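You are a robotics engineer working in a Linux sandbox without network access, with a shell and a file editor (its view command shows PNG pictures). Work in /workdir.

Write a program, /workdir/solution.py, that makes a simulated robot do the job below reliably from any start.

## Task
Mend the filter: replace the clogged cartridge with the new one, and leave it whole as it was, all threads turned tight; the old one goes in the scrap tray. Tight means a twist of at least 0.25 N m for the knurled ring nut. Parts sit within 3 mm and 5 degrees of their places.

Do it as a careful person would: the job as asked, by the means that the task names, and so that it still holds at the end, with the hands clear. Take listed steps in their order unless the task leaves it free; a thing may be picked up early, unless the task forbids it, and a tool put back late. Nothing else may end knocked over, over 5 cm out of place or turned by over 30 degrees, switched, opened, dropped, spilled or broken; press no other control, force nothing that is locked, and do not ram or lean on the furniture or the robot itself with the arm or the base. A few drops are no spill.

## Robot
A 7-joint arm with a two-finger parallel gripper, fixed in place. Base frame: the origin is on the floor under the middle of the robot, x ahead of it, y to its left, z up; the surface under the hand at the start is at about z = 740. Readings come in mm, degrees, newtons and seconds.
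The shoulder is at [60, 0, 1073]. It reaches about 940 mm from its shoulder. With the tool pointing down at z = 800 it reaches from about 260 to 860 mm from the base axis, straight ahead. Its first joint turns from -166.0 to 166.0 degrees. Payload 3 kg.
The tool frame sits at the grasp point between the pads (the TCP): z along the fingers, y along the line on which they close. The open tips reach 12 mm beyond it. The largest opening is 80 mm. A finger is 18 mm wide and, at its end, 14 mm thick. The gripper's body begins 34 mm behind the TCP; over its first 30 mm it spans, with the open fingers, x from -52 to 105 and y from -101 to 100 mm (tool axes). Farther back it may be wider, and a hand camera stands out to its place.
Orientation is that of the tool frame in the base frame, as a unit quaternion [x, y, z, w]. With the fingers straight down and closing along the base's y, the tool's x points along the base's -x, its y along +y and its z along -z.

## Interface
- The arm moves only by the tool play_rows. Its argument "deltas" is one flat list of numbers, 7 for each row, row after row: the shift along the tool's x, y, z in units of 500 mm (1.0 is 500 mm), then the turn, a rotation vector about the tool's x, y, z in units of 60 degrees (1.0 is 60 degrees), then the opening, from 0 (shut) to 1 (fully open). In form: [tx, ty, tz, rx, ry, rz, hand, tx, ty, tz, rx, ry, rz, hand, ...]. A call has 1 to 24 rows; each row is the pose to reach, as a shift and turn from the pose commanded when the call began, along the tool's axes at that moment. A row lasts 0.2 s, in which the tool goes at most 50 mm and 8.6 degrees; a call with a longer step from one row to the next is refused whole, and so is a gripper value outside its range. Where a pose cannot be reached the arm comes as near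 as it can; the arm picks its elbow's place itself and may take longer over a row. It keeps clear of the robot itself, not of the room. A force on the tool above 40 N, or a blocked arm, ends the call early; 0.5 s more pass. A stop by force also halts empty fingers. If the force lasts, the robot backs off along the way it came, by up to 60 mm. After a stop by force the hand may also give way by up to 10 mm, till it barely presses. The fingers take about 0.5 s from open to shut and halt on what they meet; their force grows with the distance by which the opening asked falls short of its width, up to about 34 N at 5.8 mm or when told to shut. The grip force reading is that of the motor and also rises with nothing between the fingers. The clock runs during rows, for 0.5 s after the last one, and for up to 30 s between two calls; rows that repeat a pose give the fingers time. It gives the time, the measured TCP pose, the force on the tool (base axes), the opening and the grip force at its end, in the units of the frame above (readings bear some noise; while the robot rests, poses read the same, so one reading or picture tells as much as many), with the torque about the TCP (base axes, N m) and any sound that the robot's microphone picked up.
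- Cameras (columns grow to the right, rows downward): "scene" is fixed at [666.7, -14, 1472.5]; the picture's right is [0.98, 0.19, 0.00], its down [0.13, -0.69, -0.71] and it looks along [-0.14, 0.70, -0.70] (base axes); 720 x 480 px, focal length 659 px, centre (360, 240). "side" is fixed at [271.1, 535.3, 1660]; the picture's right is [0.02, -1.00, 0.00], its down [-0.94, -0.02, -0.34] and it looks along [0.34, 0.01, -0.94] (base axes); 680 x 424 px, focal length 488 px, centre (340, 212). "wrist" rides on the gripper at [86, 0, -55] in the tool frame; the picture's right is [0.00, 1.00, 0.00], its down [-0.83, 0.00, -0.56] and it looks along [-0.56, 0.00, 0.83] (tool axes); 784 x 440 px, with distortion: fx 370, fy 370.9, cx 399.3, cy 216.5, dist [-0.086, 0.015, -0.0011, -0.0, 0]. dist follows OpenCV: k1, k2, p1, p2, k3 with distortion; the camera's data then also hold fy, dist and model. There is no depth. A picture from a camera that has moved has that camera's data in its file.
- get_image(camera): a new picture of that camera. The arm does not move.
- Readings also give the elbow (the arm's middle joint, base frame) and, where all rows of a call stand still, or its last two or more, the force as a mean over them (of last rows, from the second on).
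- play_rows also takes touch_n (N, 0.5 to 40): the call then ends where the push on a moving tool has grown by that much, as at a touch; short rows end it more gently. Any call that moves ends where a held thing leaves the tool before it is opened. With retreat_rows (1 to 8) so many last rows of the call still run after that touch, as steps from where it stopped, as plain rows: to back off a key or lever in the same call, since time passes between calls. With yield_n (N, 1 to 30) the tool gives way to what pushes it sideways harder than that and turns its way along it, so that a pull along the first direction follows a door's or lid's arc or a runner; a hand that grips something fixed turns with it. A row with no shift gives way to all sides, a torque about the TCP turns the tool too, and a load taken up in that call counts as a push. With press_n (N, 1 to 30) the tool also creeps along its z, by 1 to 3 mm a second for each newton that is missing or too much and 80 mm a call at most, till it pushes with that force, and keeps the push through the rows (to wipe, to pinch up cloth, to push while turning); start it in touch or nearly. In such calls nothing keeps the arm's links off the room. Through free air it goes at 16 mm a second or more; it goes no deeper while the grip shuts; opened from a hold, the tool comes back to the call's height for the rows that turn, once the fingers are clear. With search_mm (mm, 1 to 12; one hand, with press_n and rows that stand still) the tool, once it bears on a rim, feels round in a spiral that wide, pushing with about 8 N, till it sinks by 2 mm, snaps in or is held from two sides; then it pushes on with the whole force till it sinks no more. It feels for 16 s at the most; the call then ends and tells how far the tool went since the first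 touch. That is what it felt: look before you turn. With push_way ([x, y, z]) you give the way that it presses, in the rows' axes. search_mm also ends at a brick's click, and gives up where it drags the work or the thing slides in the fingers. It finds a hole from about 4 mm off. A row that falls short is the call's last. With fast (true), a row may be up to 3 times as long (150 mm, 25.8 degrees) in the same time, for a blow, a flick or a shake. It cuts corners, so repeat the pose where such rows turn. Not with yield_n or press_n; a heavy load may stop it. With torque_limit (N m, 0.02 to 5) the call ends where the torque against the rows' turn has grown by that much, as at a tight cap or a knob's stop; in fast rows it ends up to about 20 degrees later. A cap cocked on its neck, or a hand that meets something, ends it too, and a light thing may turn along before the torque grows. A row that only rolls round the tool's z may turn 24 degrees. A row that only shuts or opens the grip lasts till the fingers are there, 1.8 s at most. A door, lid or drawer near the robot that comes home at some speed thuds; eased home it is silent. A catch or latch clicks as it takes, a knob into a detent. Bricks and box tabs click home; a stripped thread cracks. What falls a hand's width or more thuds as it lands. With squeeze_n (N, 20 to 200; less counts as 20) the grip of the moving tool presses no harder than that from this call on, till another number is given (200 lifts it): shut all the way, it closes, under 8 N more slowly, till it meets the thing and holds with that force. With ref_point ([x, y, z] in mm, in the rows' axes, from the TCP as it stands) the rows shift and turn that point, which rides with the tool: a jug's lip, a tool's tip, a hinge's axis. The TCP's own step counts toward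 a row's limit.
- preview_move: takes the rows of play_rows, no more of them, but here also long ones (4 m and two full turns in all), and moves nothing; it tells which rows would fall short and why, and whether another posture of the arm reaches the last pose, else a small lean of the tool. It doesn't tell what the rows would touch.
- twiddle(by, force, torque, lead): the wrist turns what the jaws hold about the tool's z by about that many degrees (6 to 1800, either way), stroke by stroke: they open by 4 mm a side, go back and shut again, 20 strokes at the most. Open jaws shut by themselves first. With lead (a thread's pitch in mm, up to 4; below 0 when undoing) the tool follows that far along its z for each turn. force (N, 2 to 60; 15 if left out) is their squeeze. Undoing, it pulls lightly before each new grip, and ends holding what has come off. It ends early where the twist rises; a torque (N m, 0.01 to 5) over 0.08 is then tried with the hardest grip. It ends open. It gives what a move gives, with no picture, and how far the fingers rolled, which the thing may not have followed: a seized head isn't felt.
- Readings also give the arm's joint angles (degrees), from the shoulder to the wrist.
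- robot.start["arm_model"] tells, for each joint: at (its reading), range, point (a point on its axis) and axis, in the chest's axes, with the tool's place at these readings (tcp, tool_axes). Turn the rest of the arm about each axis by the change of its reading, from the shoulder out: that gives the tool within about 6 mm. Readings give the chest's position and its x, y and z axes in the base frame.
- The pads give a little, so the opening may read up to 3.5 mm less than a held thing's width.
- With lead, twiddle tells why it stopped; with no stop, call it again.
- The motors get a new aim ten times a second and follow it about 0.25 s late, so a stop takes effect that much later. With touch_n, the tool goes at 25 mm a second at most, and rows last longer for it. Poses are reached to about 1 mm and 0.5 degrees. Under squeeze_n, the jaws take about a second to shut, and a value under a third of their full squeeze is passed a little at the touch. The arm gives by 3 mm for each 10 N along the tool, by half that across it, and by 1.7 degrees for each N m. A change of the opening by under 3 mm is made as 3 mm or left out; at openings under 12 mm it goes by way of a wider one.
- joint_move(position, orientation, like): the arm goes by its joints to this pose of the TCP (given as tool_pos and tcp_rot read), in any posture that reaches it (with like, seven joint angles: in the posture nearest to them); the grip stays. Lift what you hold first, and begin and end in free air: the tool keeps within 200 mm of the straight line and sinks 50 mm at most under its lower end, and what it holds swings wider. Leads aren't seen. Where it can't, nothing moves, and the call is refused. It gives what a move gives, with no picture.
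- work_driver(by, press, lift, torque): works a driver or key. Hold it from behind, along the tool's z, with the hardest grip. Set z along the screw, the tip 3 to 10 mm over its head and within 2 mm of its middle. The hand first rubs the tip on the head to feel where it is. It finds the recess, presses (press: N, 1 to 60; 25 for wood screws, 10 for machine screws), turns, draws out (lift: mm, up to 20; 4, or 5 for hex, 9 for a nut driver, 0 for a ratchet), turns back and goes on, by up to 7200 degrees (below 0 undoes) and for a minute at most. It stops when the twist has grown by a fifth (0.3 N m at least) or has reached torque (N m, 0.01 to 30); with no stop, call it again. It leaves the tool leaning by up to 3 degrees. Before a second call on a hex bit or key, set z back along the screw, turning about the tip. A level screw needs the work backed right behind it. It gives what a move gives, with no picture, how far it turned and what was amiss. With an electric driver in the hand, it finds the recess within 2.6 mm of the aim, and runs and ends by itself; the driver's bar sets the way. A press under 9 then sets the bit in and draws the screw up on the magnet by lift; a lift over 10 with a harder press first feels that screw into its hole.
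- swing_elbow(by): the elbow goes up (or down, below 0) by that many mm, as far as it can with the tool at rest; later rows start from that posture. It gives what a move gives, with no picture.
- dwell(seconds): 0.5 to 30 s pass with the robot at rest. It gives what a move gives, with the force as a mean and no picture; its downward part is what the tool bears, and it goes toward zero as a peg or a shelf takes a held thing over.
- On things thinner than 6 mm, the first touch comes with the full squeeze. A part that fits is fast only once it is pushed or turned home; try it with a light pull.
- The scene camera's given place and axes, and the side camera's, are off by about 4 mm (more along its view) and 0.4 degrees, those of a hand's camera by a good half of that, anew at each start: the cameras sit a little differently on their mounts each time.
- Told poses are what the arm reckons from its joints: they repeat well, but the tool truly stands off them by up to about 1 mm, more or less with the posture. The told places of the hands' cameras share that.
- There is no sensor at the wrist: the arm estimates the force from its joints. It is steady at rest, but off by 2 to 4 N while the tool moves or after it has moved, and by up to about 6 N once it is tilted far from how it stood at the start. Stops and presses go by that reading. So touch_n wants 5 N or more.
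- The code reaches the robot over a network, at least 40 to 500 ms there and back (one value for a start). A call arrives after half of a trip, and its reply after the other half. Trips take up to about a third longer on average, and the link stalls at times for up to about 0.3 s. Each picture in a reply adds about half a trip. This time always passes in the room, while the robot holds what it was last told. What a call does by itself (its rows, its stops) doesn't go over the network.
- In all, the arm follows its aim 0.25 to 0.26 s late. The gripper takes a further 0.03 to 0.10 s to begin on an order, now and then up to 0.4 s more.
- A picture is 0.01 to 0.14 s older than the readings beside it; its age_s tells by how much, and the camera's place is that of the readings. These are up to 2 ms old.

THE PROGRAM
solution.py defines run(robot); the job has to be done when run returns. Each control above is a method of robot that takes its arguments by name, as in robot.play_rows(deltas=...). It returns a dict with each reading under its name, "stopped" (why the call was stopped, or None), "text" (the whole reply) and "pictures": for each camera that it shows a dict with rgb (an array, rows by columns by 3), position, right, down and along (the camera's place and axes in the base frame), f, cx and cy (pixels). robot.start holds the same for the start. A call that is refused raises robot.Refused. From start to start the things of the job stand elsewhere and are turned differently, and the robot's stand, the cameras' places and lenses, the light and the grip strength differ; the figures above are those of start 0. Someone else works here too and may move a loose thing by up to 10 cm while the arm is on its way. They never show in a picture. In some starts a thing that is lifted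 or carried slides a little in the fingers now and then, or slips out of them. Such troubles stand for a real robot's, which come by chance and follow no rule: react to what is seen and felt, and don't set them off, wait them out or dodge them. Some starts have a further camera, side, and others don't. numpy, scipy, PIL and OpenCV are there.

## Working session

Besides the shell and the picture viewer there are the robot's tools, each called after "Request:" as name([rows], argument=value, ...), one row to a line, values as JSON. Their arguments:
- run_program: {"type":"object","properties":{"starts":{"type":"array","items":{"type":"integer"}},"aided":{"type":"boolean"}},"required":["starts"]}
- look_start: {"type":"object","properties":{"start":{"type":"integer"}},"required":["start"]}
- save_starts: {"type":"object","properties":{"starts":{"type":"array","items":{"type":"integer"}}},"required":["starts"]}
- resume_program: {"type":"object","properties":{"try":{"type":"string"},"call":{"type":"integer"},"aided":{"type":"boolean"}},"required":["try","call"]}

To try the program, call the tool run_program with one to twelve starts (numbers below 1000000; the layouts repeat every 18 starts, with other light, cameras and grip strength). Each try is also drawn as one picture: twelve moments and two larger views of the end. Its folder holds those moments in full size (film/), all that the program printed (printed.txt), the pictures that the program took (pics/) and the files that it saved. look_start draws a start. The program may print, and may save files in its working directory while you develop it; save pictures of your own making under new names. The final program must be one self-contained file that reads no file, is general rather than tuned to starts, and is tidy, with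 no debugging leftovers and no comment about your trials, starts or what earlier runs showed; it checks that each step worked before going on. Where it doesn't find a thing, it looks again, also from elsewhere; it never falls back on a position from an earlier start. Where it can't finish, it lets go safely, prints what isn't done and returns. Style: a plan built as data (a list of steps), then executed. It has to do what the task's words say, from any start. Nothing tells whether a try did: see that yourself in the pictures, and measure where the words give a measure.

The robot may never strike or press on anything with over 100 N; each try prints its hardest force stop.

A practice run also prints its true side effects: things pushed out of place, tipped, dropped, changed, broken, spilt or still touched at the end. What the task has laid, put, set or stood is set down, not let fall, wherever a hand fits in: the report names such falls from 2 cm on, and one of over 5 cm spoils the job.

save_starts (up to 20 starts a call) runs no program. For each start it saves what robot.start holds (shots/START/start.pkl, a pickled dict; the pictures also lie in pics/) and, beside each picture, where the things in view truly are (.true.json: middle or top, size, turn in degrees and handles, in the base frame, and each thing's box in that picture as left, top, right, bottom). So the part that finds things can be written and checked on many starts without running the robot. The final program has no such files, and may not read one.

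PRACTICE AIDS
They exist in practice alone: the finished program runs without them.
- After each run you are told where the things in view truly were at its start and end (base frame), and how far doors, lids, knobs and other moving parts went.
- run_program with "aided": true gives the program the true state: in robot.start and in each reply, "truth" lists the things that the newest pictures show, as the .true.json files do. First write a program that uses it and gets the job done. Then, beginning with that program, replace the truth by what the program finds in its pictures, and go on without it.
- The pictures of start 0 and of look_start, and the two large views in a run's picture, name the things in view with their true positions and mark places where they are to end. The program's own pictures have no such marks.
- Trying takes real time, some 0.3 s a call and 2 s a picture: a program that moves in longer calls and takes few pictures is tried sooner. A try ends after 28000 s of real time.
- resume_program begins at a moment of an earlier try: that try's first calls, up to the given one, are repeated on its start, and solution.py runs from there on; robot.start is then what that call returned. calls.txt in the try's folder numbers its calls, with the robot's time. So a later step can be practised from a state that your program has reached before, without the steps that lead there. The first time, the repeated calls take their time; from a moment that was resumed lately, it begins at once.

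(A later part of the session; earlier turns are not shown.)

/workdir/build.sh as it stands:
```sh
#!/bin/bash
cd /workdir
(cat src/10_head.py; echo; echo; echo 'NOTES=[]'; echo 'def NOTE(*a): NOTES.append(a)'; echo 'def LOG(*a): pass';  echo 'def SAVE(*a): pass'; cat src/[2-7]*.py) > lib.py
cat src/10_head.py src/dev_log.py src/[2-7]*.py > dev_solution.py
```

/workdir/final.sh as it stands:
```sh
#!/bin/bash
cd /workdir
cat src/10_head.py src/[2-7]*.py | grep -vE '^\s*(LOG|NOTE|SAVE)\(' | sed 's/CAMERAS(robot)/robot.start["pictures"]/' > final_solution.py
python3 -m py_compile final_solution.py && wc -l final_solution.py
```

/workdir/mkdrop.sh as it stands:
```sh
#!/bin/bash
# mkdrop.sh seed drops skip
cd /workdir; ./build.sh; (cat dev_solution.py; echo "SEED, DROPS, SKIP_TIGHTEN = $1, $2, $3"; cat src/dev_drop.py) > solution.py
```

```bash
cd /workdir; cat src/70_job.py; cat t_202.py; cat t_filter.py; cat pk.py; cat mkres.py; cat mkdrop.sh final.sh build.sh; ls runs/031*
```

```text
# ---------------------------------------------------------------- the job

NUT_TILT, NUT_OPENING = 55.0, 72.0
ARC_STARTS, SPAN = (265.0, 280.0, 250.0), 42.0
FIRM_TWIST, LEAST_TWIST = 0.45, 0.35

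# The height at which a part first meets its mate, and how far above its seat it can no longer topple.
FIRST_TOUCH = {"new": SPIGOT_TOP, "dome": NECK_TOP}
CAUGHT_WITHIN = {"new": 16.0, "dome": 28.0}


class Job(Worker):
    """The steps of the repair. Each can be begun again after a trouble."""

    def __init__(self, robot):
        super().__init__(robot)
        self.undone, self.scrapped = 0.0, False
        self.arcs = deque(ARC_STARTS)

    def go_high(self, point):
        """Goes over a point, above everything that could be on the bench."""
        arm = self.arm
        height = max(arm.aim[2], ROUGH_BENCH + LOOKOUT)
        arm.move([raised(arm.aim, height - arm.aim[2]), arm.plain(np.append(point[:2], height))], step=35.0)

    def find_filter(self):
        """Finds the filter in any picture, and makes sure of it from right above."""
        arm, room = self.arm, self.room
        views = self.look_around()
        for sweep in (0.0, -40.0, 40.0, 0.0):
            score, plate = find_whole_filter(views)
            if score > 0.4:
                reach = np.clip(apart(plate.foot, arm.shoulder) - 110.0, 350.0, 650.0)
                self.go_high(arm.shoulder + reach * heading(arm.radial(plate.foot)))
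                views = self.look_around() + views
                plate = refine_filter(views, find_whole_filter(views)[1])
                NOTE('filter', plate.foot.round(1), round(plate.yaw, 1))
                if shows_filter(views[:1], plate):
                    plate.foot[2] = max(plate.foot[2], ROUGH_BENCH)
                    room.filter, room.parts = plate, {"dome": Part("dome", plate.foot + SEAT * UP)}
                    self.see_surroundings(views)
                    return
            self.go_high(arm.shoulder + 430.0 * heading(sweep))
            views += self.look_around()
        raise Trouble("the filter is nowhere to be seen")

    def measure_filter(self):
        """Feels for the height and the axis of the dome, and sets the cameras right by them."""
        arm, room = self.arm, self.room
        self.offsets = {camera: np.zeros(3) for camera in self.offsets}
        arm.set_opening(80.0)
        views = {"wrist": next(self.lookouts())[:1]}
        views.update({camera: self.look(camera) for camera in self.fixed_cameras})
        views["wrist"] += self.look_closely(room.on_axis(SEAT + DOME_HEIGHT - 30.0))
        room.filter = refine_filter(views["wrist"], room.filter)
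        NOTE('refined', room.filter.foot.round(1), room.filter.yaw)
        if not shows_filter(views["wrist"], room.filter):
            self.find_filter()
            raise Trouble("the filter looked different from close by")
        top = self.feel_top(room.on_axis(SEAT + DOME_HEIGHT), 14.0)
        if top is None:
            raise Trouble("the dome is not where it showed")
        room.filter.foot[2] = top - SEAT - DOME_HEIGHT
        for _ in range(3):
            dome = room.parts["dome"] = Part("dome", room.on_axis(SEAT))
            plain = arm.plain(dome.grip_point)
            self.travel(raised(turned(plain, 90.0), 50.0))
            room.filter.foot[:2] = self.pinch_crosswise(dome, turned(plain, 90.0), plain)
            self.open_round(arm.width)
            self.rise()
            NOTE('felt', room.filter.foot.round(2))
            if apart(room.filter.foot, dome.foot) < 2.5:
                break
        else:
            raise Trouble("the dome's axis could not be felt")
        room.parts, room.tray = {kind: Part(kind, room.on_axis(SEAT)) for kind in ("dome", "old")}, None
        self.offsets = {camera: camera_offset(seen, room.filter) for camera, seen in views.items()}
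        NOTE('offsets', self.offsets)

    def find_supplies(self):
        """Makes sure of the tray and the new cartridge before the filter is opened."""
        self.see_surroundings(next(self.lookouts()))
        if self.room.tray is None:
            self.locate_tray()
        if "new" not in self.room.parts:
            self.locate("new")

    # The ring nut. The hand swings on an arc on the robot's left of the filter, short enough to keep
    # the wrist bent. A swing of 0 is where an undoing stroke begins.

    def nut_pose(self, swing, up=0.0, back=6.0):
        yaw = self.arm.radial(self.room.filter.foot) + self.arcs[0] + swing
        height = NUT_TIGHT + 3.0 + max(self.undone, -90.0) / 360.0 * PITCH + up
        return hand_pose(self.room.on_axis(height) - back * heading(yaw), yaw, NUT_TILT)

    @property
    def swing(self):
        return self.arm.aim[3] - self.nut_pose(0.0)[3]

    def swing_rows(self, swing, opening, step=8.0, threading=False):
        """Rows that swing the hand round the dome; while threading, it follows the nut's pitch."""
        angles = np.linspace(self.swing, swing, 1 + max(1, int(np.ceil(abs(swing - self.swing) / step))))[1:]
        return [(self.nut_pose(angle, threading * (angle - self.swing) / 360.0 * PITCH), opening) for angle in angles]

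    @contextmanager
    def at_nut(self):
        """Brings the open fingers round the nut, and takes them away again whatever happens."""
        arm = self.arm
        arm.set_opening(NUT_OPENING)
        arm.raise_elbow()
        for _ in ARC_STARTS:
            way = self.way_to(self.nut_pose(0.0, 100.0, 50.0), self.nut_pose(0.0, 25.0, 45.0), self.nut_pose(0.0))
            if way:
                break
            self.arcs.rotate(-1)
        self.travel(self.nut_pose(0.0, 100.0, 50.0), way)
        try:
            arm.move([self.nut_pose(0.0, 25.0, 45.0)], step=20.0)
            arm.resync(0.8)
            arm.move([self.nut_pose(0.0)], touch_n=10.0)
            yield
            self.swing_back(0.0)
        finally:
            fell_short = arm.fell_short
            arm.set_opening(NUT_OPENING)
            arm.follow([self.nut_pose(self.swing, 25.0, 45.0), self.nut_pose(self.swing, 100.0, 50.0)], step=20.0)
            if fell_short:
                self.arcs.rotate(-1)
        arm.raise_elbow()

    def stroke(self, swing, step=8.0, **options):
        """Grips the nut and turns it to a swing. Tells whether it went all the way."""
        arm, start = self.arm, self.swing
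        shutting = arm.shutting(self.nut_pose(start), 2.0 * NUT_RADIUS)[-4:]
        whole = arm.play(shutting + self.swing_rows(swing, 0.0, step, threading=True), **options)
        if not 2.0 * NUT_RADIUS - 5.0 < arm.width < 2.0 * NUT_RADIUS + 3.0:
            raise Trouble("the fingers did not get hold of the nut")
        self.undone += self.swing - start
        return whole

    def swing_back(self, swing):
        """Swings the open fingers round the nut, and raises the elbow before the wrist can go straight."""
        arm = self.arm
        here, bend = self.nut_pose(self.swing), arm.wrist_bend
        if not arm.play([(here, arm.opening), (here, NUT_OPENING), *self.swing_rows(swing, NUT_OPENING)]):
            raise Trouble("the hand was stopped on its way round the dome")
        arm.resync(0.25)
        if min(bend, arm.wrist_bend) < 24.0:
            arm.raise_elbow()

    def nut_is_free(self):
        """Pulls lightly on the gripped nut, and tells whether it comes along; if so, it is let go."""
        arm, here, idle = self.arm, self.nut_pose(self.swing), self.arm.force[2]
        arm.play([(raised(here, 4.0), 0.0)] * 3)
        free = arm.place[2] - here[2] > 2.5 and idle - arm.force[2] < 8.0
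        arm.play([(arm.aim, NUT_OPENING) if free else (here, 0.0)] * 2)
        return free

    def clear_the_swing(self):
        """Moves a cartridge away if it is where the hand swings."""
        room, skin = self.room, hand_skin(NUT_OPENING)
        poses = [self.nut_pose(swing) for swing in np.linspace(0.0, SPAN, 6)]
        points = np.vstack([skin @ hand_axes(pose).T + pose[:3] for pose in poses])
        for kind, part in list(room.parts.items()):
            if not room.on_filter(part) and part.distance(points).min() < 10.0:
                self.take(self.locate(kind))
                self.set_aside()

    def undo_nut(self):
        with self.at_nut():
            while self.undone < 9 * 360.0:
                if not self.stroke(SPAN):
                    raise Trouble("the nut does not turn")
                if self.nut_is_free():
                    NOTE('free', self.undone)
                    return
                self.swing_back(0.0)
        raise Trouble("the nut does not come off its thread")

    def start_thread(self):
        free_at = self.undone
        for _ in range(12):
            self.swing_back(SPAN)
            self.stroke(0.0, torque_limit=0.7)
            if not self.nut_is_free():
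                return
            self.undone = free_at
        raise Trouble("the nut does not take its thread")

    def holds_twist(self, swing):
        """Twists the nut a degree or two at a time, and tells whether it bears a tight one's torque."""
        arm = self.arm
        self.swing_back(swing)
        idle, rises = [], [0.0, 0.0]
        for _ in range(3):
            arm.play(self.swing_rows(self.swing - 3.0, NUT_OPENING, 1.5))
            idle.append(arm.twist)
        while len(rises) < 14 and min(rises[-2:]) < FIRM_TWIST:
            self.stroke(self.swing - (1.5 if rises[-1] < FIRM_TWIST else 0.8), 0.75)
            rises.append(arm.twist - np.mean(idle))
        NOTE('TWIST', idle, np.round(rises[2:], 2), round(self.undone))
        return min(rises[-2:]) >= FIRM_TWIST or np.mean(rises[-4:]) >= LEAST_TWIST

    def tighten_nut(self):
        with self.at_nut():
            self.start_thread()
            while True:
                if self.undone < -2 * 360.0:
                    raise Trouble("the nut does not go tight")
                near_seat = self.undone < 250.0
                self.swing_back(SPAN)
                whole = self.stroke(0.0, 2.0, torque_limit=0.35) if near_seat else self.stroke(0.0, torque_limit=0.7)
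                seems_home = not whole or self.undone < -60.0
                if seems_home and self.holds_twist(SPAN - 3.0) and self.holds_twist(SPAN - 10.0):
                    break
        if self.undone > 400.0:
            self.undo_nut()
            self.astray.add("dome")
            self.fit("dome")
            raise Trouble("the nut went tight before it was all the way down")

    # The parts

    def lift_off_dome(self):
        dome = self.locate("dome")
        if self.room.filter.holds(dome.middle, PLATE, -25.0):
            self.take(dome)
            self.set_aside()
            if self.room.on_filter(self.locate("dome")):
                raise Trouble("the dome is still on the filter")

    def tray_poses(self):
        """Poses for putting the held cartridge in the tray; it leans a little only if the tray is too far for else."""
        spots = [(self.room.tray.world([x, y, TRAY_FLOOR]), (abs(x) + abs(y)) / 3.0)
                 for x, y in product((0.0, 22.0, -22.0), (0.0, 12.0, -12.0))]
        tilt = self.held.upright_tilt if self.held.can_stand else self.held.level_tilt
        return [pose for lean in (0.0, -18.0, 18.0) for pose in self.put_poses(spots, tilt + lean, 1.5)[:6]]

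    def scrap_old(self):
        """Sets the clogged cartridge down in the tray; one that has slipped into it is taken up once more."""
        arm, room = self.arm, self.room
        old = self.locate("old")
        if self.scrapped and room.in_tray(old.middle):
            return
        self.scrapped = room.in_tray(old.middle)
        too_far = arm.stretch(arm.plain(self.locate_tray().foot + 45.0 * UP)) - MOST_STRETCH
        self.take(old, best_tilt=0.0 if too_far < 0.0 or not old.upright else -31.0)
        for _ in range(4):
            spot = room.tray.foot
            pose, way = self.first_reachable(self.tray_poses(), 50.0)
            if pose is None:
                raise Trouble("the hand cannot get at the scrap tray")
            self.travel(pose, way)
            if apart(self.locate_tray().foot, spot) < 10.0 and apart(arm.place, pose) < 5.0:
                self.put_down(pose)
                self.scrapped = True
                if room.in_tray(self.locate("old").middle):
                    return
                break
        raise Trouble("the clogged cartridge is not in the tray")

    def lower_onto_filter(self):
        """Brings the held part down on the filter's axis, and lets go once it is caught there."""
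        arm, room, held = self.arm, self.room, self.held
        seat, rim, slack = room.on_axis(SEAT), FIRST_TOUCH[held.kind], CAUGHT_WITHIN[held.kind]
        plain = arm.plain(seat)[3]
        pose = self.resting_pose(seat, np.clip(arm.aim[3], plain - 60.0, plain + 90.0), held.upright_tilt)
        self.travel(raised(pose, room.lowest(pose, self.skin(), 8.0) - pose[2]))
        for height in (25.0, 19.0, 13.0, 8.0):
            if raised(pose, rim - SEAT + height)[2] > arm.aim[2]:
                continue
            if not arm.follow([raised(pose, rim - SEAT + height)], step=4.0, touch_n=6.0):
                break
            NOTE('off', (held.in_room(arm.place, arm.axes).foot - seat).round(2))
            pose[:2] -= 0.7 * (held.in_room(arm.place, arm.axes).foot - seat)[:2]
        else:
            arm.follow([raised(pose, -5.0)], step=1.5, touch_n=6.0)
        self.check_hold()
        NOTE('lowered', held.kind, 'dz %.1f' % (arm.place[2] - pose[2]))
        if arm.place[2] - pose[2] > slack:
            arm.play([(arm.aim, 0.0)] * 2, press_n=8.0, search_mm=4.0)
            arm.trust_reading()
            self.check_hold()
            NOTE('SEARCHED', held.kind, 'dz %.1f' % (arm.place[2] - pose[2]))
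        if arm.place[2] - pose[2] > slack:
            raise Trouble(f"{NAMES[held.kind]} does not go onto the filter")
        self.release()
        room.parts[held.kind] = Part(held.kind, seat)

    def fit(self, kind):
        """Puts a part on the filter, and feels at its top that it is all the way down."""
        arm, room = self.arm, self.room
        if "old" in room.parts and room.on_filter(room.parts["old"]):
            raise Trouble("the clogged cartridge is still on the filter")
        part = self.locate(kind)
        if not room.on_filter(part):
            self.take_centred(part)
            self.lower_onto_filter()
        part = room.parts[kind]
        top, plain = part.along(part.height), arm.plain(part.grip_point)
        for _ in range(3):
            felt = self.feel_top(top, 10.0)
            NOTE('top', kind, felt and round(felt - top[2], 1))
            if felt is None:
                self.astray.add(kind)
                raise Trouble(f"{NAMES[kind]} is not on the filter")
            if felt - top[2] < 1.8:
                return
            self.travel(raised(turned(plain, 90.0), 60.0))
            self.pinch_crosswise(part, raised(turned(plain, 90.0), felt - top[2]), raised(plain, felt - top[2]))
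< truncated lines 313-1207 >
...136_look_scene.pkl
p137_look_side.pkl
p138_look_wrist.pkl
p139_look_scene.pkl
p140_look_side.pkl
p141_look_wrist.pkl
p142_look_wrist.pkl
p143_look_scene.pkl
p144_look_side.pkl
p145_look_wrist.pkl
p146_look_scene.pkl
p147_look_side.pkl
p148_look_wrist.pkl
p149_look_wrist.pkl
p150_look_scene.pkl
p151_look_side.pkl
p152_look_wrist.pkl
p153_look_wrist.pkl
p154_look_scene.pkl
p155_look_side.pkl
pics
printed.txt
solution.py

runs/031_start414:
calls.txt
film
film.png
log.txt
p001_look_wrist.pkl
p002_look_scene.pkl
p003_look_side.pkl
p004_look_wrist.pkl
p005_look_scene.pkl
p006_look_side.pkl
p007_look_wrist.pkl
p008_look_scene.pkl
p009_look_side.pkl
p010_look_scene.pkl
p011_look_side.pkl
p012_look_wrist.pkl
p013_look_wrist.pkl
p014_look_wrist.pkl
p015_look_scene.pkl
p016_look_side.pkl
p017_look_wrist.pkl
p018_look_wrist.pkl
p019_look_scene.pkl
p020_look_side.pkl
p021_look_wrist.pkl
p022_look_wrist.pkl
p023_look_scene.pkl
p024_look_side.pkl
p025_look_wrist.pkl
p026_look_scene.pkl
p027_look_side.pkl
p028_look_wrist.pkl
p029_look_wrist.pkl
p030_look_wrist.pkl
p031_look_wrist.pkl
p032_look_scene.pkl
p033_look_side.pkl
p034_look_wrist.pkl
p035_look_scene.pkl
p036_look_side.pkl
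p037_look_wrist.pkl
p038_look_wrist.pkl
p039_look_scene.pkl
p040_look_side.pkl
p041_look_wrist.pkl
p042_look_wrist.pkl
p043_look_scene.pkl
p044_look_side.pkl
p045_look_wrist.pkl
p046_look_wrist.pkl
p047_look_scene.pkl
p048_look_side.pkl
p049_look_wrist.pkl
p050_look_wrist.pkl
p051_look_wrist.pkl
p052_look_scene.pkl
p053_look_side.pkl
p054_look_wrist.pkl
p055_look_wrist.pkl
p056_look_wrist.pkl
p057_look_scene.pkl
p058_look_side.pkl
p059_look_wrist.pkl
p060_look_wrist.pkl
p061_look_wrist.pkl
p062_look_scene.pkl
p063_look_side.pkl
p064_look_wrist.pkl
p065_look_wrist.pkl
p066_look_wrist.pkl
p067_look_scene.pkl
p068_look_side.pkl
pics
printed.txt
solution.py

runs/031_start415:
calls.txt
film
film.png
log.txt
p001_look_wrist.pkl
p002_look_scene.pkl
p003_look_side.pkl
p004_look_wrist.pkl
p005_look_scene.pkl
p006_look_side.pkl
p007_look_wrist.pkl
p008_look_scene.pkl
p009_look_side.pkl
p010_look_scene.pkl
p011_look_side.pkl
p012_look_wrist.pkl
p013_look_wrist.pkl
p014_look_wrist.pkl
p015_look_scene.pkl
p016_look_side.pkl
p017_look_wrist.pkl
p018_look_wrist.pkl
p019_look_scene.pkl
p020_look_side.pkl
p021_look_wrist.pkl
p022_look_wrist.pkl
p023_look_wrist.pkl
p024_look_wrist.pkl
p025_look_wrist.pkl
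p026_look_scene.pkl
p027_look_side.pkl
p028_look_wrist.pkl
p029_look_scene.pkl
p030_look_side.pkl
p031_look_wrist.pkl
p032_look_wrist.pkl
p033_look_scene.pkl
p034_look_side.pkl
p035_look_wrist.pkl
p036_look_scene.pkl
p037_look_side.pkl
p038_look_wrist.pkl
p039_look_scene.pkl
p040_look_side.pkl
p041_look_wrist.pkl
p042_look_wrist.pkl
p043_look_scene.pkl
p044_look_side.pkl
p045_look_wrist.pkl
p046_look_wrist.pkl
p047_look_scene.pkl
p048_look_side.pkl
p049_look_wrist.pkl
p050_look_wrist.pkl
p051_look_wrist.pkl
p052_look_wrist.pkl
p053_look_scene.pkl
p054_look_side.pkl
p055_look_wrist.pkl
p056_look_wrist.pkl
p057_look_scene.pkl
p058_look_side.pkl
p059_look_wrist.pkl
p060_look_wrist.pkl
p061_look_scene.pkl
p062_look_side.pkl
p063_look_wrist.pkl
p064_look_wrist.pkl
p065_look_scene.pkl
p066_look_side.pkl
p067_look_wrist.pkl
p068_look_wrist.pkl
p069_look_scene.pkl
p070_look_side.pkl
p071_look_wrist.pkl
p072_look_wrist.pkl
p073_look_scene.pkl
p074_look_side.pkl
p075_look_wrist.pkl
p076_look_wrist.pkl
p077_look_scene.pkl
p078_look_side.pkl
pics
printed.txt
solution.py

runs/031_start416:
calls.txt
film
film.png
log.txt
p001_look_wrist.pkl
p002_look_scene.pkl
p003_look_side.pkl
p004_look_wrist.pkl
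p005_look_scene.pkl
p006_look_side.pkl
p007_look_wrist.pkl
p008_look_scene.pkl
p009_look_side.pkl
p010_look_scene.pkl
p011_look_side.pkl
p012_look_wrist.pkl
p013_look_wrist.pkl
p014_look_wrist.pkl
p015_look_scene.pkl
p016_look_side.pkl
p017_look_wrist.pkl
p018_look_wrist.pkl
p019_look_scene.pkl
p020_look_side.pkl
p021_look_wrist.pkl
p022_look_scene.pkl
p023_look_side.pkl
p024_look_wrist.pkl
p025_look_wrist.pkl
p026_look_scene.pkl
p027_look_side.pkl
p028_look_wrist.pkl
p029_look_scene.pkl
p030_look_side.pkl
p031_look_wrist.pkl
p032_look_scene.pkl
p033_look_side.pkl
p034_look_wrist.pkl
p035_look_wrist.pkl
p036_look_scene.pkl
p037_look_side.pkl
p038_look_wrist.pkl
p039_look_wrist.pkl
p040_look_scene.pkl
p041_look_side.pkl
p042_look_wrist.pkl
p043_look_wrist.pkl
p044_look_wrist.pkl
p045_look_wrist.pkl
p046_look_wrist.pkl
p047_look_scene.pkl
p048_look_side.pkl
p049_look_wrist.pkl
p050_look_wrist.pkl
p051_look_wrist.pkl
p052_look_scene.pkl
p053_look_side.pkl
p054_look_wrist.pkl
p055_look_wrist.pkl
p056_look_wrist.pkl
p057_look_scene.pkl
p058_look_side.pkl
p059_look_wrist.pkl
p060_look_wrist.pkl
p061_look_wrist.pkl
p062_look_scene.pkl
p063_look_side.pkl
p064_look_wrist.pkl
p065_look_wrist.pkl
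p066_look_wrist.pkl
p067_look_scene.pkl
p068_look_side.pkl
pics
printed.txt
solution.py

runs/031_start417:
calls.txt
film
film.png
log.txt
p001_look_wrist.pkl
p002_look_scene.pkl
p003_look_side.pkl
p004_look_wrist.pkl
p005_look_scene.pkl
p006_look_side.pkl
p007_look_wrist.pkl
p008_look_scene.pkl
p009_look_side.pkl
p010_look_scene.pkl
p011_look_side.pkl
p012_look_wrist.pkl
p013_look_wrist.pkl
p014_look_wrist.pkl
p015_look_scene.pkl
p016_look_side.pkl
p017_look_wrist.pkl
p018_look_wrist.pkl
p019_look_scene.pkl
p020_look_side.pkl
p021_look_wrist.pkl
p022_look_scene.pkl
p023_look_side.pkl
p024_look_wrist.pkl
p025_look_wrist.pkl
p026_look_scene.pkl
p027_look_side.pkl
p028_look_wrist.pkl
p029_look_scene.pkl
p030_look_side.pkl
p031_look_wrist.pkl
p032_look_scene.pkl
p033_look_side.pkl
p034_look_wrist.pkl
p035_look_wrist.pkl
p036_look_scene.pkl
p037_look_side.pkl
p038_look_wrist.pkl
p039_look_wrist.pkl
p040_look_scene.pkl
p041_look_side.pkl
p042_look_wrist.pkl
p043_look_wrist.pkl
p044_look_wrist.pkl
p045_look_wrist.pkl
p046_look_wrist.pkl
p047_look_scene.pkl
p048_look_side.pkl
p049_look_wrist.pkl
p050_look_wrist.pkl
p051_look_wrist.pkl
p052_look_wrist.pkl
p053_look_scene.pkl
p054_look_side.pkl
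p055_look_wrist.pkl
p056_look_wrist.pkl
p057_look_wrist.pkl
p058_look_wrist.pkl
p059_look_wrist.pkl
p060_look_scene.pkl
p061_look_side.pkl
p062_look_wrist.pkl
p063_look_wrist.pkl
p064_look_wrist.pkl
p065_look_wrist.pkl
p066_look_scene.pkl
p067_look_side.pkl
p068_look_wrist.pkl
p069_look_wrist.pkl
p070_look_wrist.pkl
p071_look_wrist.pkl
p072_look_scene.pkl
p073_look_side.pkl
p074_look_wrist.pkl
p075_look_wrist.pkl
p076_look_wrist.pkl
p077_look_scene.pkl
p078_look_side.pkl
p079_look_wrist.pkl
p080_look_wrist.pkl
p081_look_wrist.pkl
p082_look_scene.pkl
p083_look_side.pkl
p084_look_wrist.pkl
p085_look_wrist.pkl
p086_look_wrist.pkl
p087_look_scene.pkl
p088_look_side.pkl
p089_look_wrist.pkl
p090_look_wrist.pkl
p091_look_wrist.pkl
p092_look_wrist.pkl
p093_look_scene.pkl
p094_look_side.pkl
p095_look_wrist.pkl
p096_look_wrist.pkl
p097_look_wrist.pkl
p098_look_wrist.pkl
p099_look_wrist.pkl
p100_look_wrist.pkl
p101_look_wrist.pkl
p102_look_scene.pkl
p103_look_side.pkl
p104_look_wrist.pkl
p105_look_scene.pkl
p106_look_side.pkl
p107_look_wrist.pkl
p108_look_wrist.pkl
p109_look_wrist.pkl
p110_look_wrist.pkl
p111_look_wrist.pkl
p112_look_wrist.pkl
p113_look_wrist.pkl
p114_look_scene.pkl
p115_look_side.pkl
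p116_look_wrist.pkl
p117_look_wrist.pkl
p118_look_wrist.pkl
p119_look_wrist.pkl
p120_look_wrist.pkl
p121_look_wrist.pkl
p122_look_wrist.pkl
p123_look_scene.pkl
p124_look_side.pkl
p125_look_wrist.pkl
p126_look_wrist.pkl
p127_look_wrist.pkl
p128_look_wrist.pkl
p129_look_wrist.pkl
p130_look_wrist.pkl
p131_look_wrist.pkl
p132_look_scene.pkl
p133_look_side.pkl
p134_look_wrist.pkl
p135_look_scene.pkl
p136_look_side.pkl
p137_look_wrist.pkl
p138_look_wrist.pkl
p139_look_wrist.pkl
p140_look_wrist.pkl
p141_look_wrist.pkl
p142_look_wrist.pkl
p143_look_wrist.pkl
p144_look_scene.pkl
p145_look_side.pkl
p146_look_wrist.pkl
p147_look_wrist.pkl
p148_look_wrist.pkl
p149_look_wrist.pkl
p150_look_wrist.pkl
p151_look_wrist.pkl
p152_look_wrist.pkl
p153_look_scene.pkl
p154_look_side.pkl
p155_look_wrist.pkl
p156_look_wrist.pkl
p157_look_wrist.pkl
p158_look_wrist.pkl
p159_look_wrist.pkl
p160_look_wrist.pkl
p161_look_wrist.pkl
p162_look_scene.pkl
p163_look_side.pkl
p164_look_wrist.pkl
p165_look_scene.pkl
p166_look_side.pkl
p167_look_wrist.pkl
p168_look_wrist.pkl
p169_look_wrist.pkl
p170_look_wrist.pkl
p171_look_wrist.pkl
p172_look_wrist.pkl
p173_look_wrist.pkl
p174_look_scene.pkl
p175_look_side.pkl
p176_look_wrist.pkl
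p177_look_wrist.pkl
p178_look_wrist.pkl
p179_look_wrist.pkl
p180_look_wrist.pkl
p181_look_wrist.pkl
p182_look_wrist.pkl
p183_look_scene.pkl
p184_look_side.pkl
p185_look_wrist.pkl
p186_look_wrist.pkl
p187_look_wrist.pkl
p188_look_wrist.pkl
p189_look_wrist.pkl
p190_look_wrist.pkl
p191_look_wrist.pkl
p192_look_scene.pkl
p193_look_side.pkl
p194_look_wrist.pkl
p195_look_scene.pkl
p196_look_side.pkl
p197_look_wrist.pkl
p198_look_wrist.pkl
p199_look_wrist.pkl
p200_look_wrist.pkl
p201_look_wrist.pkl
p202_look_wrist.pkl
p203_look_wrist.pkl
p204_look_scene.pkl
p205_look_side.pkl
p206_look_wrist.pkl
p207_look_wrist.pkl
p208_look_wrist.pkl
p209_look_wrist.pkl
p210_look_wrist.pkl
p211_look_wrist.pkl
p212_look_wrist.pkl
p213_look_scene.pkl
p214_look_side.pkl
p215_look_wrist.pkl
p216_look_wrist.pkl
p217_look_wrist.pkl
p218_look_wrist.pkl
p219_look_wrist.pkl
p220_look_wrist.pkl
p221_look_wrist.pkl
p222_look_scene.pkl
p223_look_side.pkl
p224_look_wrist.pkl
p225_look_scene.pkl
p226_look_side.pkl
p227_look_wrist.pkl
p228_look_wrist.pkl
p229_look_wrist.pkl
p230_look_wrist.pkl
p231_look_wrist.pkl
p232_look_wrist.pkl
p233_look_wrist.pkl
p234_look_scene.pkl
p235_look_side.pkl
p236_look_wrist.pkl
p237_look_wrist.pkl
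p238_look_wrist.pkl
p239_look_wrist.pkl
p240_look_wrist.pkl
p241_look_wrist.pkl
p242_look_wrist.pkl
p243_look_scene.pkl
p244_look_side.pkl
p245_look_wrist.pkl
p246_look_wrist.pkl
p247_look_wrist.pkl
p248_look_wrist.pkl
p249_look_wrist.pkl
p250_look_wrist.pkl
p251_look_wrist.pkl
p252_look_scene.pkl
p253_look_side.pkl
p254_look_wrist.pkl
p255_look_scene.pkl
p256_look_side.pkl
p257_look_wrist.pkl
p258_look_wrist.pkl
p259_look_wrist.pkl
p260_look_wrist.pkl
p261_look_wrist.pkl
p262_look_wrist.pkl
p263_look_wrist.pkl
p264_look_scene.pkl
p265_look_side.pkl
pics
printed.txt
solution.py

runs/031_start418:
calls.txt
film
film.png
log.txt
p001_look_wrist.pkl
p002_look_scene.pkl
p003_look_side.pkl
p004_look_wrist.pkl
p005_look_scene.pkl
p006_look_side.pkl
p007_look_wrist.pkl
p008_look_scene.pkl
p009_look_side.pkl
p010_look_scene.pkl
p011_look_side.pkl
p012_look_wrist.pkl
p013_look_wrist.pkl
p014_look_wrist.pkl
p015_look_scene.pkl
p016_look_side.pkl
p017_look_wrist.pkl
p018_look_wrist.pkl
p019_look_scene.pkl
p020_look_side.pkl
p021_look_wrist.pkl
p022_look_wrist.pkl
p023_look_scene.pkl
p024_look_side.pkl
p025_look_wrist.pkl
p026_look_scene.pkl
p027_look_side.pkl
p028_look_wrist.pkl
p029_look_wrist.pkl
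p030_look_scene.pkl
p031_look_side.pkl
p032_look_wrist.pkl
p033_look_scene.pkl
p034_look_side.pkl
p035_look_wrist.pkl
p036_look_wrist.pkl
p037_look_scene.pkl
p038_look_side.pkl
p039_look_wrist.pkl
p040_look_wrist.pkl
p041_look_scene.pkl
p042_look_side.pkl
p043_look_wrist.pkl
p044_look_wrist.pkl
p045_look_scene.pkl
p046_look_side.pkl
p047_look_wrist.pkl
p048_look_wrist.pkl
p049_look_wrist.pkl
p050_look_scene.pkl
p051_look_side.pkl
p052_look_wrist.pkl
p053_look_wrist.pkl
p054_look_wrist.pkl
p055_look_scene.pkl
p056_look_side.pkl
p057_look_wrist.pkl
p058_look_wrist.pkl
p059_look_wrist.pkl
p060_look_scene.pkl
p061_look_side.pkl
p062_look_wrist.pkl
p063_look_wrist.pkl
p064_look_wrist.pkl
p065_look_scene.pkl
p066_look_side.pkl
pics
printed.txt
solution.py

runs/031_start419:
calls.txt
film
film.png
log.txt
p001_look_wrist.pkl
p002_look_scene.pkl
p003_look_side.pkl
p004_look_wrist.pkl
p005_look_scene.pkl
p006_look_side.pkl
p007_look_wrist.pkl
p008_look_scene.pkl
p009_look_side.pkl
p010_look_scene.pkl
p011_look_side.pkl
p012_look_wrist.pkl
p013_look_wrist.pkl
p014_look_wrist.pkl
p015_look_scene.pkl
p016_look_side.pkl
p017_look_wrist.pkl
p018_look_wrist.pkl
p019_look_scene.pkl
p020_look_side.pkl
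p021_look_wrist.pkl
p022_look_wrist.pkl
p023_look_wrist.pkl
p024_look_scene.pkl
p025_look_side.pkl
p026_look_wrist.pkl
p027_look_scene.pkl
p028_look_side.pkl
p029_look_wrist.pkl
p030_look_wrist.pkl
p031_look_wrist.pkl
p032_look_wrist.pkl
p033_look_scene.pkl
p034_look_side.pkl
p035_look_wrist.pkl
p036_look_scene.pkl
p037_look_side.pkl
p038_look_wrist.pkl
p039_look_wrist.pkl
p040_look_scene.pkl
p041_look_side.pkl
p042_look_wrist.pkl
p043_look_wrist.pkl
p044_look_scene.pkl
p045_look_side.pkl
p046_look_wrist.pkl
p047_look_wrist.pkl
p048_look_scene.pkl
p049_look_side.pkl
p050_look_wrist.pkl
p051_look_wrist.pkl
p052_look_wrist.pkl
p053_look_wrist.pkl
p054_look_scene.pkl
p055_look_side.pkl
p056_look_wrist.pkl
p057_look_wrist.pkl
p058_look_scene.pkl
p059_look_side.pkl
p060_look_wrist.pkl
p061_look_wrist.pkl
p062_look_wrist.pkl
p063_look_wrist.pkl
p064_look_scene.pkl
p065_look_side.pkl
p066_look_wrist.pkl
p067_look_wrist.pkl
p068_look_wrist.pkl
p069_look_scene.pkl
p070_look_side.pkl
p071_look_wrist.pkl
p072_look_wrist.pkl
p073_look_wrist.pkl
p074_look_scene.pkl
p075_look_side.pkl
p076_look_wrist.pkl
p077_look_wrist.pkl
p078_look_wrist.pkl
p079_look_scene.pkl
p080_look_side.pkl
pics
printed.txt
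solution.py

runs/031_start420:
calls.txt
film
film.png
log.txt
p001_look_wrist.pkl
p002_look_scene.pkl
p003_look_side.pkl
p004_look_wrist.pkl
p005_look_scene.pkl
p006_look_side.pkl
p007_look_wrist.pkl
p008_look_scene.pkl
p009_look_side.pkl
p010_look_scene.pkl
p011_look_side.pkl
p012_look_wrist.pkl
p013_look_wrist.pkl
p014_look_wrist.pkl
p015_look_scene.pkl
p016_look_side.pkl
p017_look_wrist.pkl
p018_look_wrist.pkl
p019_look_scene.pkl
p020_look_side.pkl
p021_look_wrist.pkl
p022_look_wrist.pkl
p023_look_scene.pkl
p024_look_side.pkl
p025_look_wrist.pkl
p026_look_scene.pkl
p027_look_side.pkl
p028_look_wrist.pkl
p029_look_wrist.pkl
p030_look_wrist.pkl
p031_look_wrist.pkl
p032_look_scene.pkl
p033_look_side.pkl
p034_look_wrist.pkl
p035_look_scene.pkl
p036_look_side.pkl
p037_look_wrist.pkl
p038_look_wrist.pkl
p039_look_scene.pkl
p040_look_side.pkl
p041_look_wrist.pkl
p042_look_wrist.pkl
p043_look_scene.pkl
p044_look_side.pkl
p045_look_wrist.pkl
p046_look_wrist.pkl
p047_look_scene.pkl
p048_look_side.pkl
p049_look_wrist.pkl
p050_look_wrist.pkl
p051_look_wrist.pkl
p052_look_wrist.pkl
p053_look_wrist.pkl
p054_look_scene.pkl
p055_look_side.pkl
p056_look_wrist.pkl
p057_look_wrist.pkl
p058_look_wrist.pkl
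p059_look_wrist.pkl
p060_look_scene.pkl
p061_look_side.pkl
p062_look_wrist.pkl
p063_look_wrist.pkl
p064_look_wrist.pkl
p065_look_wrist.pkl
p066_look_scene.pkl
p067_look_side.pkl
p068_look_wrist.pkl
p069_look_wrist.pkl
p070_look_wrist.pkl
p071_look_scene.pkl
p072_look_side.pkl
p073_look_wrist.pkl
p074_look_wrist.pkl
p075_look_wrist.pkl
p076_look_scene.pkl
p077_look_side.pkl
p078_look_wrist.pkl
p079_look_wrist.pkl
p080_look_wrist.pkl
p081_look_scene.pkl
p082_look_side.pkl
pics
printed.txt
solution.py
```

```bash
cd /workdir; sed -n 308,371p src/70_job.py; cat t_202.py; cat t_filter.py; cat pk.py; cat mkres.py; cat mkdrop.sh final.sh build.sh; cat t_shows.py
```

```text
                raise Trouble(f"{NAMES[kind]} is not on the filter")
            if felt - top[2] < 1.8:
                return
            self.travel(raised(turned(plain, 90.0), 60.0))
            self.pinch_crosswise(part, raised(turned(plain, 90.0), felt - top[2]), raised(plain, felt - top[2]))
            self.open_round(arm.width)
            self.rise()
        self.take(part)
        raise Trouble(f"{NAMES[kind]} does not sit all the way down")


@dataclass
class Step:
    """What is to be done, the action for it with its arguments, and whether later steps rest on it."""
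    task: str
    action: object
    arguments: tuple = ()
    vital: bool = True


PLAN = [
    Step("find the filter", Job.find_filter),
    Step("measure the filter", Job.measure_filter),
    Step("find the new cartridge and the scrap tray", Job.find_supplies),
    Step("make room for the hand beside the filter", Job.clear_the_swing),
    Step("undo the ring nut", Job.undo_nut),
    Step("set the dome and its nut aside", Job.lift_off_dome),
    Step("put the clogged cartridge in the scrap tray", Job.scrap_old, vital=False),
    Step("fit the new cartridge", Job.fit, ("new",)),
    Step("put the dome and its nut back", Job.fit, ("dome",)),
    Step("keep room for the hand beside the filter", Job.clear_the_swing, vital=False),
    Step("turn the ring nut tight", Job.tighten_nut),
    Step("make sure that the clogged cartridge is in the scrap tray", Job.scrap_old, vital=False),
    Step("take the hand clear", Job.step_back, vital=False),
]
ATTEMPTS = 5


def attempt(job, step):
    """Tries a step until it works. Gives None, or what went wrong the last time."""
    fault = None
    for _ in range(ATTEMPTS):
        try:
            NOTE('step', step.task)
            step.action(job, *step.arguments)
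            return None
        except (Trouble, job.robot.Refused) as trouble:
            fault = trouble
            print(f"Trouble while trying to {step.task}: {trouble}")
            NOTE('trouble', trouble)
        with suppress(Trouble, job.robot.Refused):
            job.let_go()
    return fault


def run(robot):
    job = Job(robot)
    for number, step in enumerate(PLAN):
        fault = attempt(job, step)
        if fault:
            missed = PLAN[number:] if step.vital else [step]
            print(f"Not done: {'; '.join(each.task for each in missed)} ({fault}).")
            if step.vital:
                return
import pickle,glob,numpy as np,lib
from lib import *
from t_filter import mkview
def V(r,ns):
    out=[]
    for n in ns:
        d=pickle.load(open(glob.glob(f'{r}/p{n:03d}_*.pkl')[0],'rb')); out.append(mkview(d['pic'],d['cam'],d['read']))
    return out
room=Room(); room.filter=Fixture(np.array([640.,-50,740.3]),-90.)
room.parts={'dome':Part('dome',np.array([512.,-58,740.]))}
for ns in ([36,37],[38,39],[40,41,42],[43,44],[48,49]):
    lib.NOTES.clear()
    s,p=PartFinder(V('runs/026_start202',ns),'new',room).find(may_lean=len(ns)==2); print(ns,round(s,2),p.middle.round(1),p.axis.round(2))
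import sys,glob,time,pickle,numpy as np
from multiprocessing import Pool
import lib, data
from lib import *
class FakeRobot: pass
def arm_of(read):
    a=Arm.__new__(Arm); a.reading=read; a.shoulder=np.array([60.,0,1073]); return a
def mkview(pic,cam,read):
    so=arm_of(read).solids()
    return View(pic, so[:4] if cam=='wrist' else so)
def shot(s):
    d,th=data.start(s); out=[]
    T=th['filter dome']; c=np.array(T['centre'])
    for cams in (['wrist','scene','side'],['wrist','scene']):
        views=[mkview(d['pictures'][k],k,d) for k in cams if k in d['pictures']]
        t=time.process_time(); sc,pl=find_whole_filter(views); t=time.process_time()-t
        out.append('%d cams sc %.2f err %5.1f yaw %4.0f t %.1f'%(len(views),sc,apart(pl.foot,c),(pl.yaw-T['yaw']+90)%180-90,t))
    return 'shot %2d '%s+' | '.join(out)
def runf(r):
    fs=sorted(glob.glob(r+'/p0*.pkl'))[:6]; D=[pickle.load(open(f,'rb')) for f in fs]
    T=[t for d in D for t in d['truth'] or [] if t['name']=='filter dome'][0]; c=np.array(T['centre'])
    views=[mkview(d['pic'],d['cam'],d['read']) for d in D]
    t=time.process_time(); sc,pl=find_whole_filter(views); t=time.process_time()-t
    tr=Fixture(np.array([c[0],c[1],740.]),T['yaw'])
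    return '%s sc %.2f err %5.1f yaw %4.0f t %.1f'%(r,sc,apart(pl.foot,c),(pl.yaw-T['yaw']+90)%180-90,t)+' fresh %s truth %s'%(np.round(filter_matches(views[3:4])(pl),2),np.round(filter_matches(views[3:4])(tr),2))
if __name__=='__main__':
    with Pool(4) as p:
        for l in p.imap(shot,range(38)): print(l)
        for l in p.imap(runf,sorted(glob.glob('runs/01[5-9]_*'))): print(l)
import sys,pickle,cv2,numpy as np,glob
# pk.py out cols scale pattern[:crop] ...
out,cols,sc=sys.argv[1],int(sys.argv[2]),float(sys.argv[3])
ims=[]
for a in sys.argv[4:]:
    f,*c=a.split(':')
    for g in sorted(glob.glob(f)):
        im=pickle.load(open(g,'rb'))['pic']['rgb'][:,:,::-1].copy()
        if c:
            x0,y0,x1,y1=map(int,c[0].split(',')); im=im[y0:y1,x0:x1]
        im=cv2.resize(im,None,fx=sc,fy=sc,interpolation=cv2.INTER_CUBIC if sc>1 else cv2.INTER_AREA)
        cv2.putText(im,g.split('/')[-2][4:]+' '+g.split('/')[-1][:-4],(3,12),0,.42,(255,0,255),1)
        ims.append(im)
H=max(i.shape[0] for i in ims);W=max(i.shape[1] for i in ims)
rows=-(-len(ims)//cols)
g=np.zeros((rows*H,cols*W,3),np.uint8)
for k,i in enumerate(ims): g[k//cols*H:k//cols*H+i.shape[0],k%cols*W:k%cols*W+i.shape[1]]=i
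cv2.imwrite(out,g)
#!/usr/bin/env python3
"""mkres.py run first_step last_step 'python for extra set-up' : writes solution.py that resumes"""
import sys,re,subprocess
import numpy as np
run,first,last=sys.argv[1],int(sys.argv[2]),int(sys.argv[3]); extra=sys.argv[4] if len(sys.argv)>4 else ''
subprocess.run('./build.sh')
log=open(f'runs/{run}/log.txt').read().split('\n')
num=lambda s:[float(v) for v in re.findall(r'-?\d+\.?\d*(?:e[-+]?\d+)?',s)]
foot=num([l for l in log if l.startswith('# felt')][-1]); yaw=num([l for l in log if l.startswith('# refined')][-1])[-1]
off=[l for l in log if l.startswith('# offsets')][-1][10:]
tray=[l for l in log if l.startswith('# tray')]
src=open('dev_solution.py').read()+f'''

def run(robot):
    from numpy import array
    job = Job(robot)
    room = job.room
    room.filter = Fixture(np.array({foot}), {yaw})
    job.offsets = {off}
    job.undone = 2030.0
    job.arm.opening = 0.0 if robot.start["grip_force"] > 5 else job.arm.opening
    seat = room.on_axis(SEAT)
    {extra}
    for step in PLAN[{first}:{last}+1]:
        fault = attempt(job, step)
        if fault:
            print('Not done', step.task, fault)
            if step.vital:
                return
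'''
open('solution.py','w').write(src)
#!/bin/bash
# mkdrop.sh seed drops skip
cd /workdir; ./build.sh; (cat dev_solution.py; echo "SEED, DROPS, SKIP_TIGHTEN = $1, $2, $3"; cat src/dev_drop.py) > solution.py
#!/bin/bash
cd /workdir
cat src/10_head.py src/[2-7]*.py | grep -vE '^\s*(LOG|NOTE|SAVE)\(' | sed 's/CAMERAS(robot)/robot.start["pictures"]/' > final_solution.py
python3 -m py_compile final_solution.py && wc -l final_solution.py
#!/bin/bash
cd /workdir
(cat src/10_head.py; echo; echo; echo 'NOTES=[]'; echo 'def NOTE(*a): NOTES.append(a)'; echo 'def LOG(*a): pass';  echo 'def SAVE(*a): pass'; cat src/[2-7]*.py) > lib.py
cat src/10_head.py src/dev_log.py src/[2-7]*.py > dev_solution.py
import glob,pickle,numpy as np,lib
from lib import *
from t_filter import mkview
from multiprocessing import Pool
def f(r):
    fs=sorted(glob.glob(r+'/p0*.pkl'))[:6]; D=[pickle.load(open(f,'rb')) for f in fs]
    views=[mkview(d['pic'],d['cam'],d['read']) for d in D]
    plate=refine_filter(views,find_whole_filter(views)[1]); NOTES.clear(); shows_filter(views[3:4],plate); a=NOTES[-1][1:]
    # false candidates: best fits in the fresh view far from the truth
    m=filter_matches(views[3:4]); cs=[c for col,h in (("gold",53),("green",6)) for c in Tally(views[3],col).patches(740+h) if apart(c,plate.foot)>130]
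    sc,fp=find_fixture(lambda p: sum(m(p)) if apart(p.foot,plate.foot)>100 else -1,cs,740.)
    b=(0,0)
    if fp: shows_filter(views[3:4],fp); b=NOTES[-1][1:]
    return '%s true %.2f %.2f false %.2f %.2f'%(r,*a,*b)
def tr(r):
    fs=sorted(glob.glob(r+'/p0*.pkl')); D=[pickle.load(open(f,'rb')) for f in fs]
with Pool(4) as p:
    for l in p.imap(f,sorted(glob.glob('runs/01[79]_*'))): print(l)
```

```bash
cd /workdir; ls runs/031_start402/p06[5-9]* ; grep -nE "^# (step|trouble|DROP|take|aside|put|hole|finder|still|lowered|SEARCHED|top|no way)|p06[5-9]" runs/031_start402/log.txt | sed -n 1,140p | cut -c1-190 | tail -70; df -h /workdir | tail -1
```

```text
runs/031_start402/p065_look_wrist.pkl
runs/031_start402/p066_look_wrist.pkl
runs/031_start402/p067_look_wrist.pkl
runs/031_start402/p068_look_wrist.pkl
runs/031_start402/p069_look_wrist.pkl
502:# finder leaning 0.63 [ 245.4 -575.6  754.2] [-0.59 -0.59  0.56]
507:# finder new 2 | 0.01 [ 523.9 -596.   817.5] 0 | 0.21 [ 263.6 -587.6  767.5] 0 | 0.48 [ 246.6 -576.1  755. ] 165
508:# finder leaning 0.75 [ 249.3 -576.1  755. ] [-0.6  -0.58  0.54]
513:# finder new 3 | 0.15 [ 521.9 -595.5  817.5] 0 | 0.42 [ 239.5 -569.5  767.5] 0 | 0.57 [ 247.5 -573.5  755. ] -16
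518:# finder new 2 | 0.01 [ 520.8 -594.   817.5] 0 | 0.33 [ 261.9 -588.1  767.5] 0 | 0.51 [ 243.9 -576.   755. ] 155
519:# finder leaning 0.55 [ 245.8 -576.   753.5] [-0.92  0.39  0.1 ]
524:# finder new 2 | 0.01 [ 521.8 -594.   817.5] 0 | 0.24 [ 253.5 -591.4  767.5] 0 | 0.49 [ 242.7 -581.2  755. ] -19
525:# finder leaning 0.53 [ 245.7 -581.2  779. ] [0.34 0.02 0.94]
530:# finder new 2 | 0.01 [ 526.6 -593.   817.5] 0 | 0.26 [ 253.8 -591.9  767.5] 0 | 0.40 [ 248.3 -583.9  755. ] 10
531:# finder leaning 0.55 [ 248.7 -583.9  767.8] [ 0.1  -0.33  0.94]
536:# finder new 3 | -0.03 [ 517.9 -594.5  817.5] 0 | -0.02 [ 550.7 -557.9  800.5] 0 | 0.08 [ 264.7 -548.6  755. ] 61
541:# finder new 3 | 0.24 [ 528.4 -597.4  817.5] 0 | 0.26 [ 549.6 -557.9  800.5] 0 | 0.10 [ 547.1 -563.9  788. ] 135
546:# finder new 3 | 0.17 [ 528.8 -594.   817.5] 0 | 0.17 [ 528.6 -593.9  817.5] 0 | 0.04 [ 534.1 -561.   788. ] -10
547:# trouble the new cartridge is nowhere to be seen
551:# step fit the new cartridge
557:# finder new 2 | 0.01 [ 524.7 -594.   817.5] 0 | 0.28 [ 265.3 -588.4  767.5] 0 | 0.52 [ 244.3 -582.4  755. ] -10
558:# finder leaning 0.57 [ 245.8 -580.9  756.9] [ 0.42 -0.55  0.72]
563:# finder new 2 | 0.01 [ 523.1 -593.   817.5] 0 | 0.35 [ 254.1 -592.7  767.5] 0 | 0.52 [ 245.1 -575.2  755. ] 160
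564:# finder leaning 0.54 [ 245.1 -575.2  755.8] [-0.84  0.47  0.28]
569:# finder new 2 | 0.00 [ 523.2 -594.   817.5] 0 | 0.21 [ 254.7 -591.   767.5] 0 | 0.25 [ 247.2 -581.   755. ] 149
570:# finder leaning 0.34 [ 251.7 -581.   767.8] [ 0.18 -0.29  0.94]
575:# finder new 3 | 0.16 [ 521.6 -590.9  817.5] 0 | 0.42 [ 253.  -570.5  767.5] 0 | 0.60 [ 247.5 -574.   755. ] 168
580:# finder new 2 | 0.01 [ 525.6 -592.   817.5] 0 | 0.29 [ 260.6 -586.9  767.5] 0 | 0.46 [ 243.9 -581.3  755. ] -14
581:# finder leaning 0.47 [ 243.9 -581.3  753.9] [ 0.96 -0.28 -0.02]
586:# finder new 2 | 0.01 [ 522.3 -593.   817.5] 0 | 0.25 [ 259.4 -589.6  767.5] 0 | 0.37 [ 246.6 -579.6  755. ] 149
587:# finder leaning 0.38 [ 246.6 -585.6  749. ] [-1.    0.    0.02]
592:# finder new 2 | 0.00 [ 523.2 -593.   817.5] 0 | 0.30 [ 254.3 -592.2  767.5] 0 | 0.52 [ 246.8 -575.7  755. ] 162
593:# finder leaning 0.54 [ 248.3 -575.7  755. ] [-0.  -0.8  0.6]
598:# finder new 3 | -0.01 [ 518.4 -594.4  817.5] 0 | -0.02 [ 520.3 -594.3  817.5] 0 | 0.15 [ 265.1 -549.6  755. ] 67
603:# finder new 3 | 0.26 [ 530.8 -593.7  817.5] 0 | 0.26 [ 528.4 -598.3  817.5] 0 | 0.10 [ 547.8 -561.7  788. ] 133
608:# finder new 3 | 0.17 [ 528.7 -593.4  817.5] 0 | 0.16 [ 528.7 -593.4  817.5] 0 | 0.02 [ 537.1 -561.1  788. ] -16
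609:# trouble the new cartridge is nowhere to be seen
613:# step fit the new cartridge
619:# finder new 2 | 0.01 [ 524.6 -592.   817.5] 0 | 0.28 [ 259.9 -587.2  767.5] 0 | 0.53 [ 246. -579.  755.] 147
620:# finder leaning 0.53 [ 247.5 -578.2  755. ] [ 0.87 -0.48  0.  ]
625:# finder new 2 | 0.00 [ 525.1 -595.   817.5] 0 | 0.27 [ 253.7 -592.2  767.5] 0 | 0.62 [ 246.2 -575.2  755. ] 162
626:# finder leaning 0.69 [ 248.1 -575.2  755.8] [-0.   -0.77  0.64]
631:# finder new 2 | 0.01 [ 519.3 -594.   817.5] 0 | 0.34 [ 259.9 -586.1  767.5] 0 | 0.76 [ 245.5 -575.   755. ] 160
632:# finder leaning 0.76 [ 245.5 -575.   756.1] [-0.85  0.47  0.22]
638:# finder dome 4 | -0.28 [ 529.2 -589.   827. ] 0 | 0.93 [ 471.4 -544.7  777. ] 0 | 0.54 [ 470.9 -536.7  765.5] 90
641:# hole [1.09588405 1.27000513]
642:# take new [ 233.8 -570.7  758.   160.   -31. ] 1.5 30.0
645:# still 0.28
646:# finder new 1 | -0.04 [ 517.8 -588.   817.5] 0 | 0.15 [ 249.6 -579.4  767.5] 0 | 0.33 [ 245.5 -577.5  755. ] 155
653:# aside [ 275.4 -624.5  780.1  183.8   59.1]
656:# put new dz 0.5
665:# finder new 2 | 0.04 [ 525.1 -592.2  817.5] 0 | 1.09 [ 271.8 -626.1  767.5] 0 | 0.42 [ 273.3 -626.1  755. ] 139
666:# finder leaning 1.25 [ 271.4 -624.9  767.9] [-0.03  0.06  1.  ]
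672:# finder dome 4 | -0.28 [ 529.1 -588.7  827. ] 0 | 0.94 [ 472.4 -544.7  777. ] 0 | 0.49 [ 465.3 -535.3  765.5] 153
675:# still 0.7
676:# finder new 1 | 0.00 [ 523.1 -594.   817.5] 0 | 0.78 [ 272.3 -624.6  767.5] 0 | 0.42 [ 271.8 -624.1  755. ] 5
692:# lowered new dz -0.2
700:# top new -0.1
701:# step put the dome and its nut back
707:# finder dome 2 | -0.17 [ 529.1 -599.2  827. ] 0 | 1.13 [ 473.4 -545.2  777. ] 0 | 0.49 [ 473.4 -535.7  765.5] 82
708:# finder leaning 1.15 [ 473.7 -544.8  781.1] [ 0.02 -0.    1.  ]
714:# take dome [ 473.4 -545.2  793.   127.2  -31. ] 4.0 42.0
717:# still 0.52
718:# finder dome 1 | -0.09 [ 529.1 -597.   827. ] 0 | 0.53 [ 474.6 -546.1  777. ] 0 | 0.28 [ 464.9 -548.2  765.5] -135
727:# DROP dome row 6 of 8 [ 473. -545.  875.  127.  -31.]
728:# trouble injected slip
731:# step put the dome and its nut back
737:# finder dome 2 | -0.16 [ 529.1 -599.2  827. ] 0 | 1.11 [ 471.8 -543.1  777. ] 0 | 0.48 [ 472.7 -536.1  765.5] 76
738:# finder leaning 1.12 [ 471.8 -543.1  780.4] [-0. -0.  1.]
744:# take dome [ 471.8 -543.1  793.   127.2  -31. ] 4.0 42.0
747:# still 0.51
748:# finder dome 1 | -0.07 [ 522.1 -595.   827. ] 0 | 0.52 [ 473.  -543.8  777. ] 0 | 0.28 [ 464.8 -547.1  765.5] -135
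755:# aside [ 431.8 -502.   792.5  126.5  -31.1]
758:# put dome dz 0.0
766:# finder dome 2 | -0.09 [ 529.1 -599.2  827. ] 0 | 1.17 [ 431.7 -501.3  777. ] 0 | 0.48 [ 432.2 -495.3  765.5] 78
/dev/vda        252G   15G   67G  18% /
```

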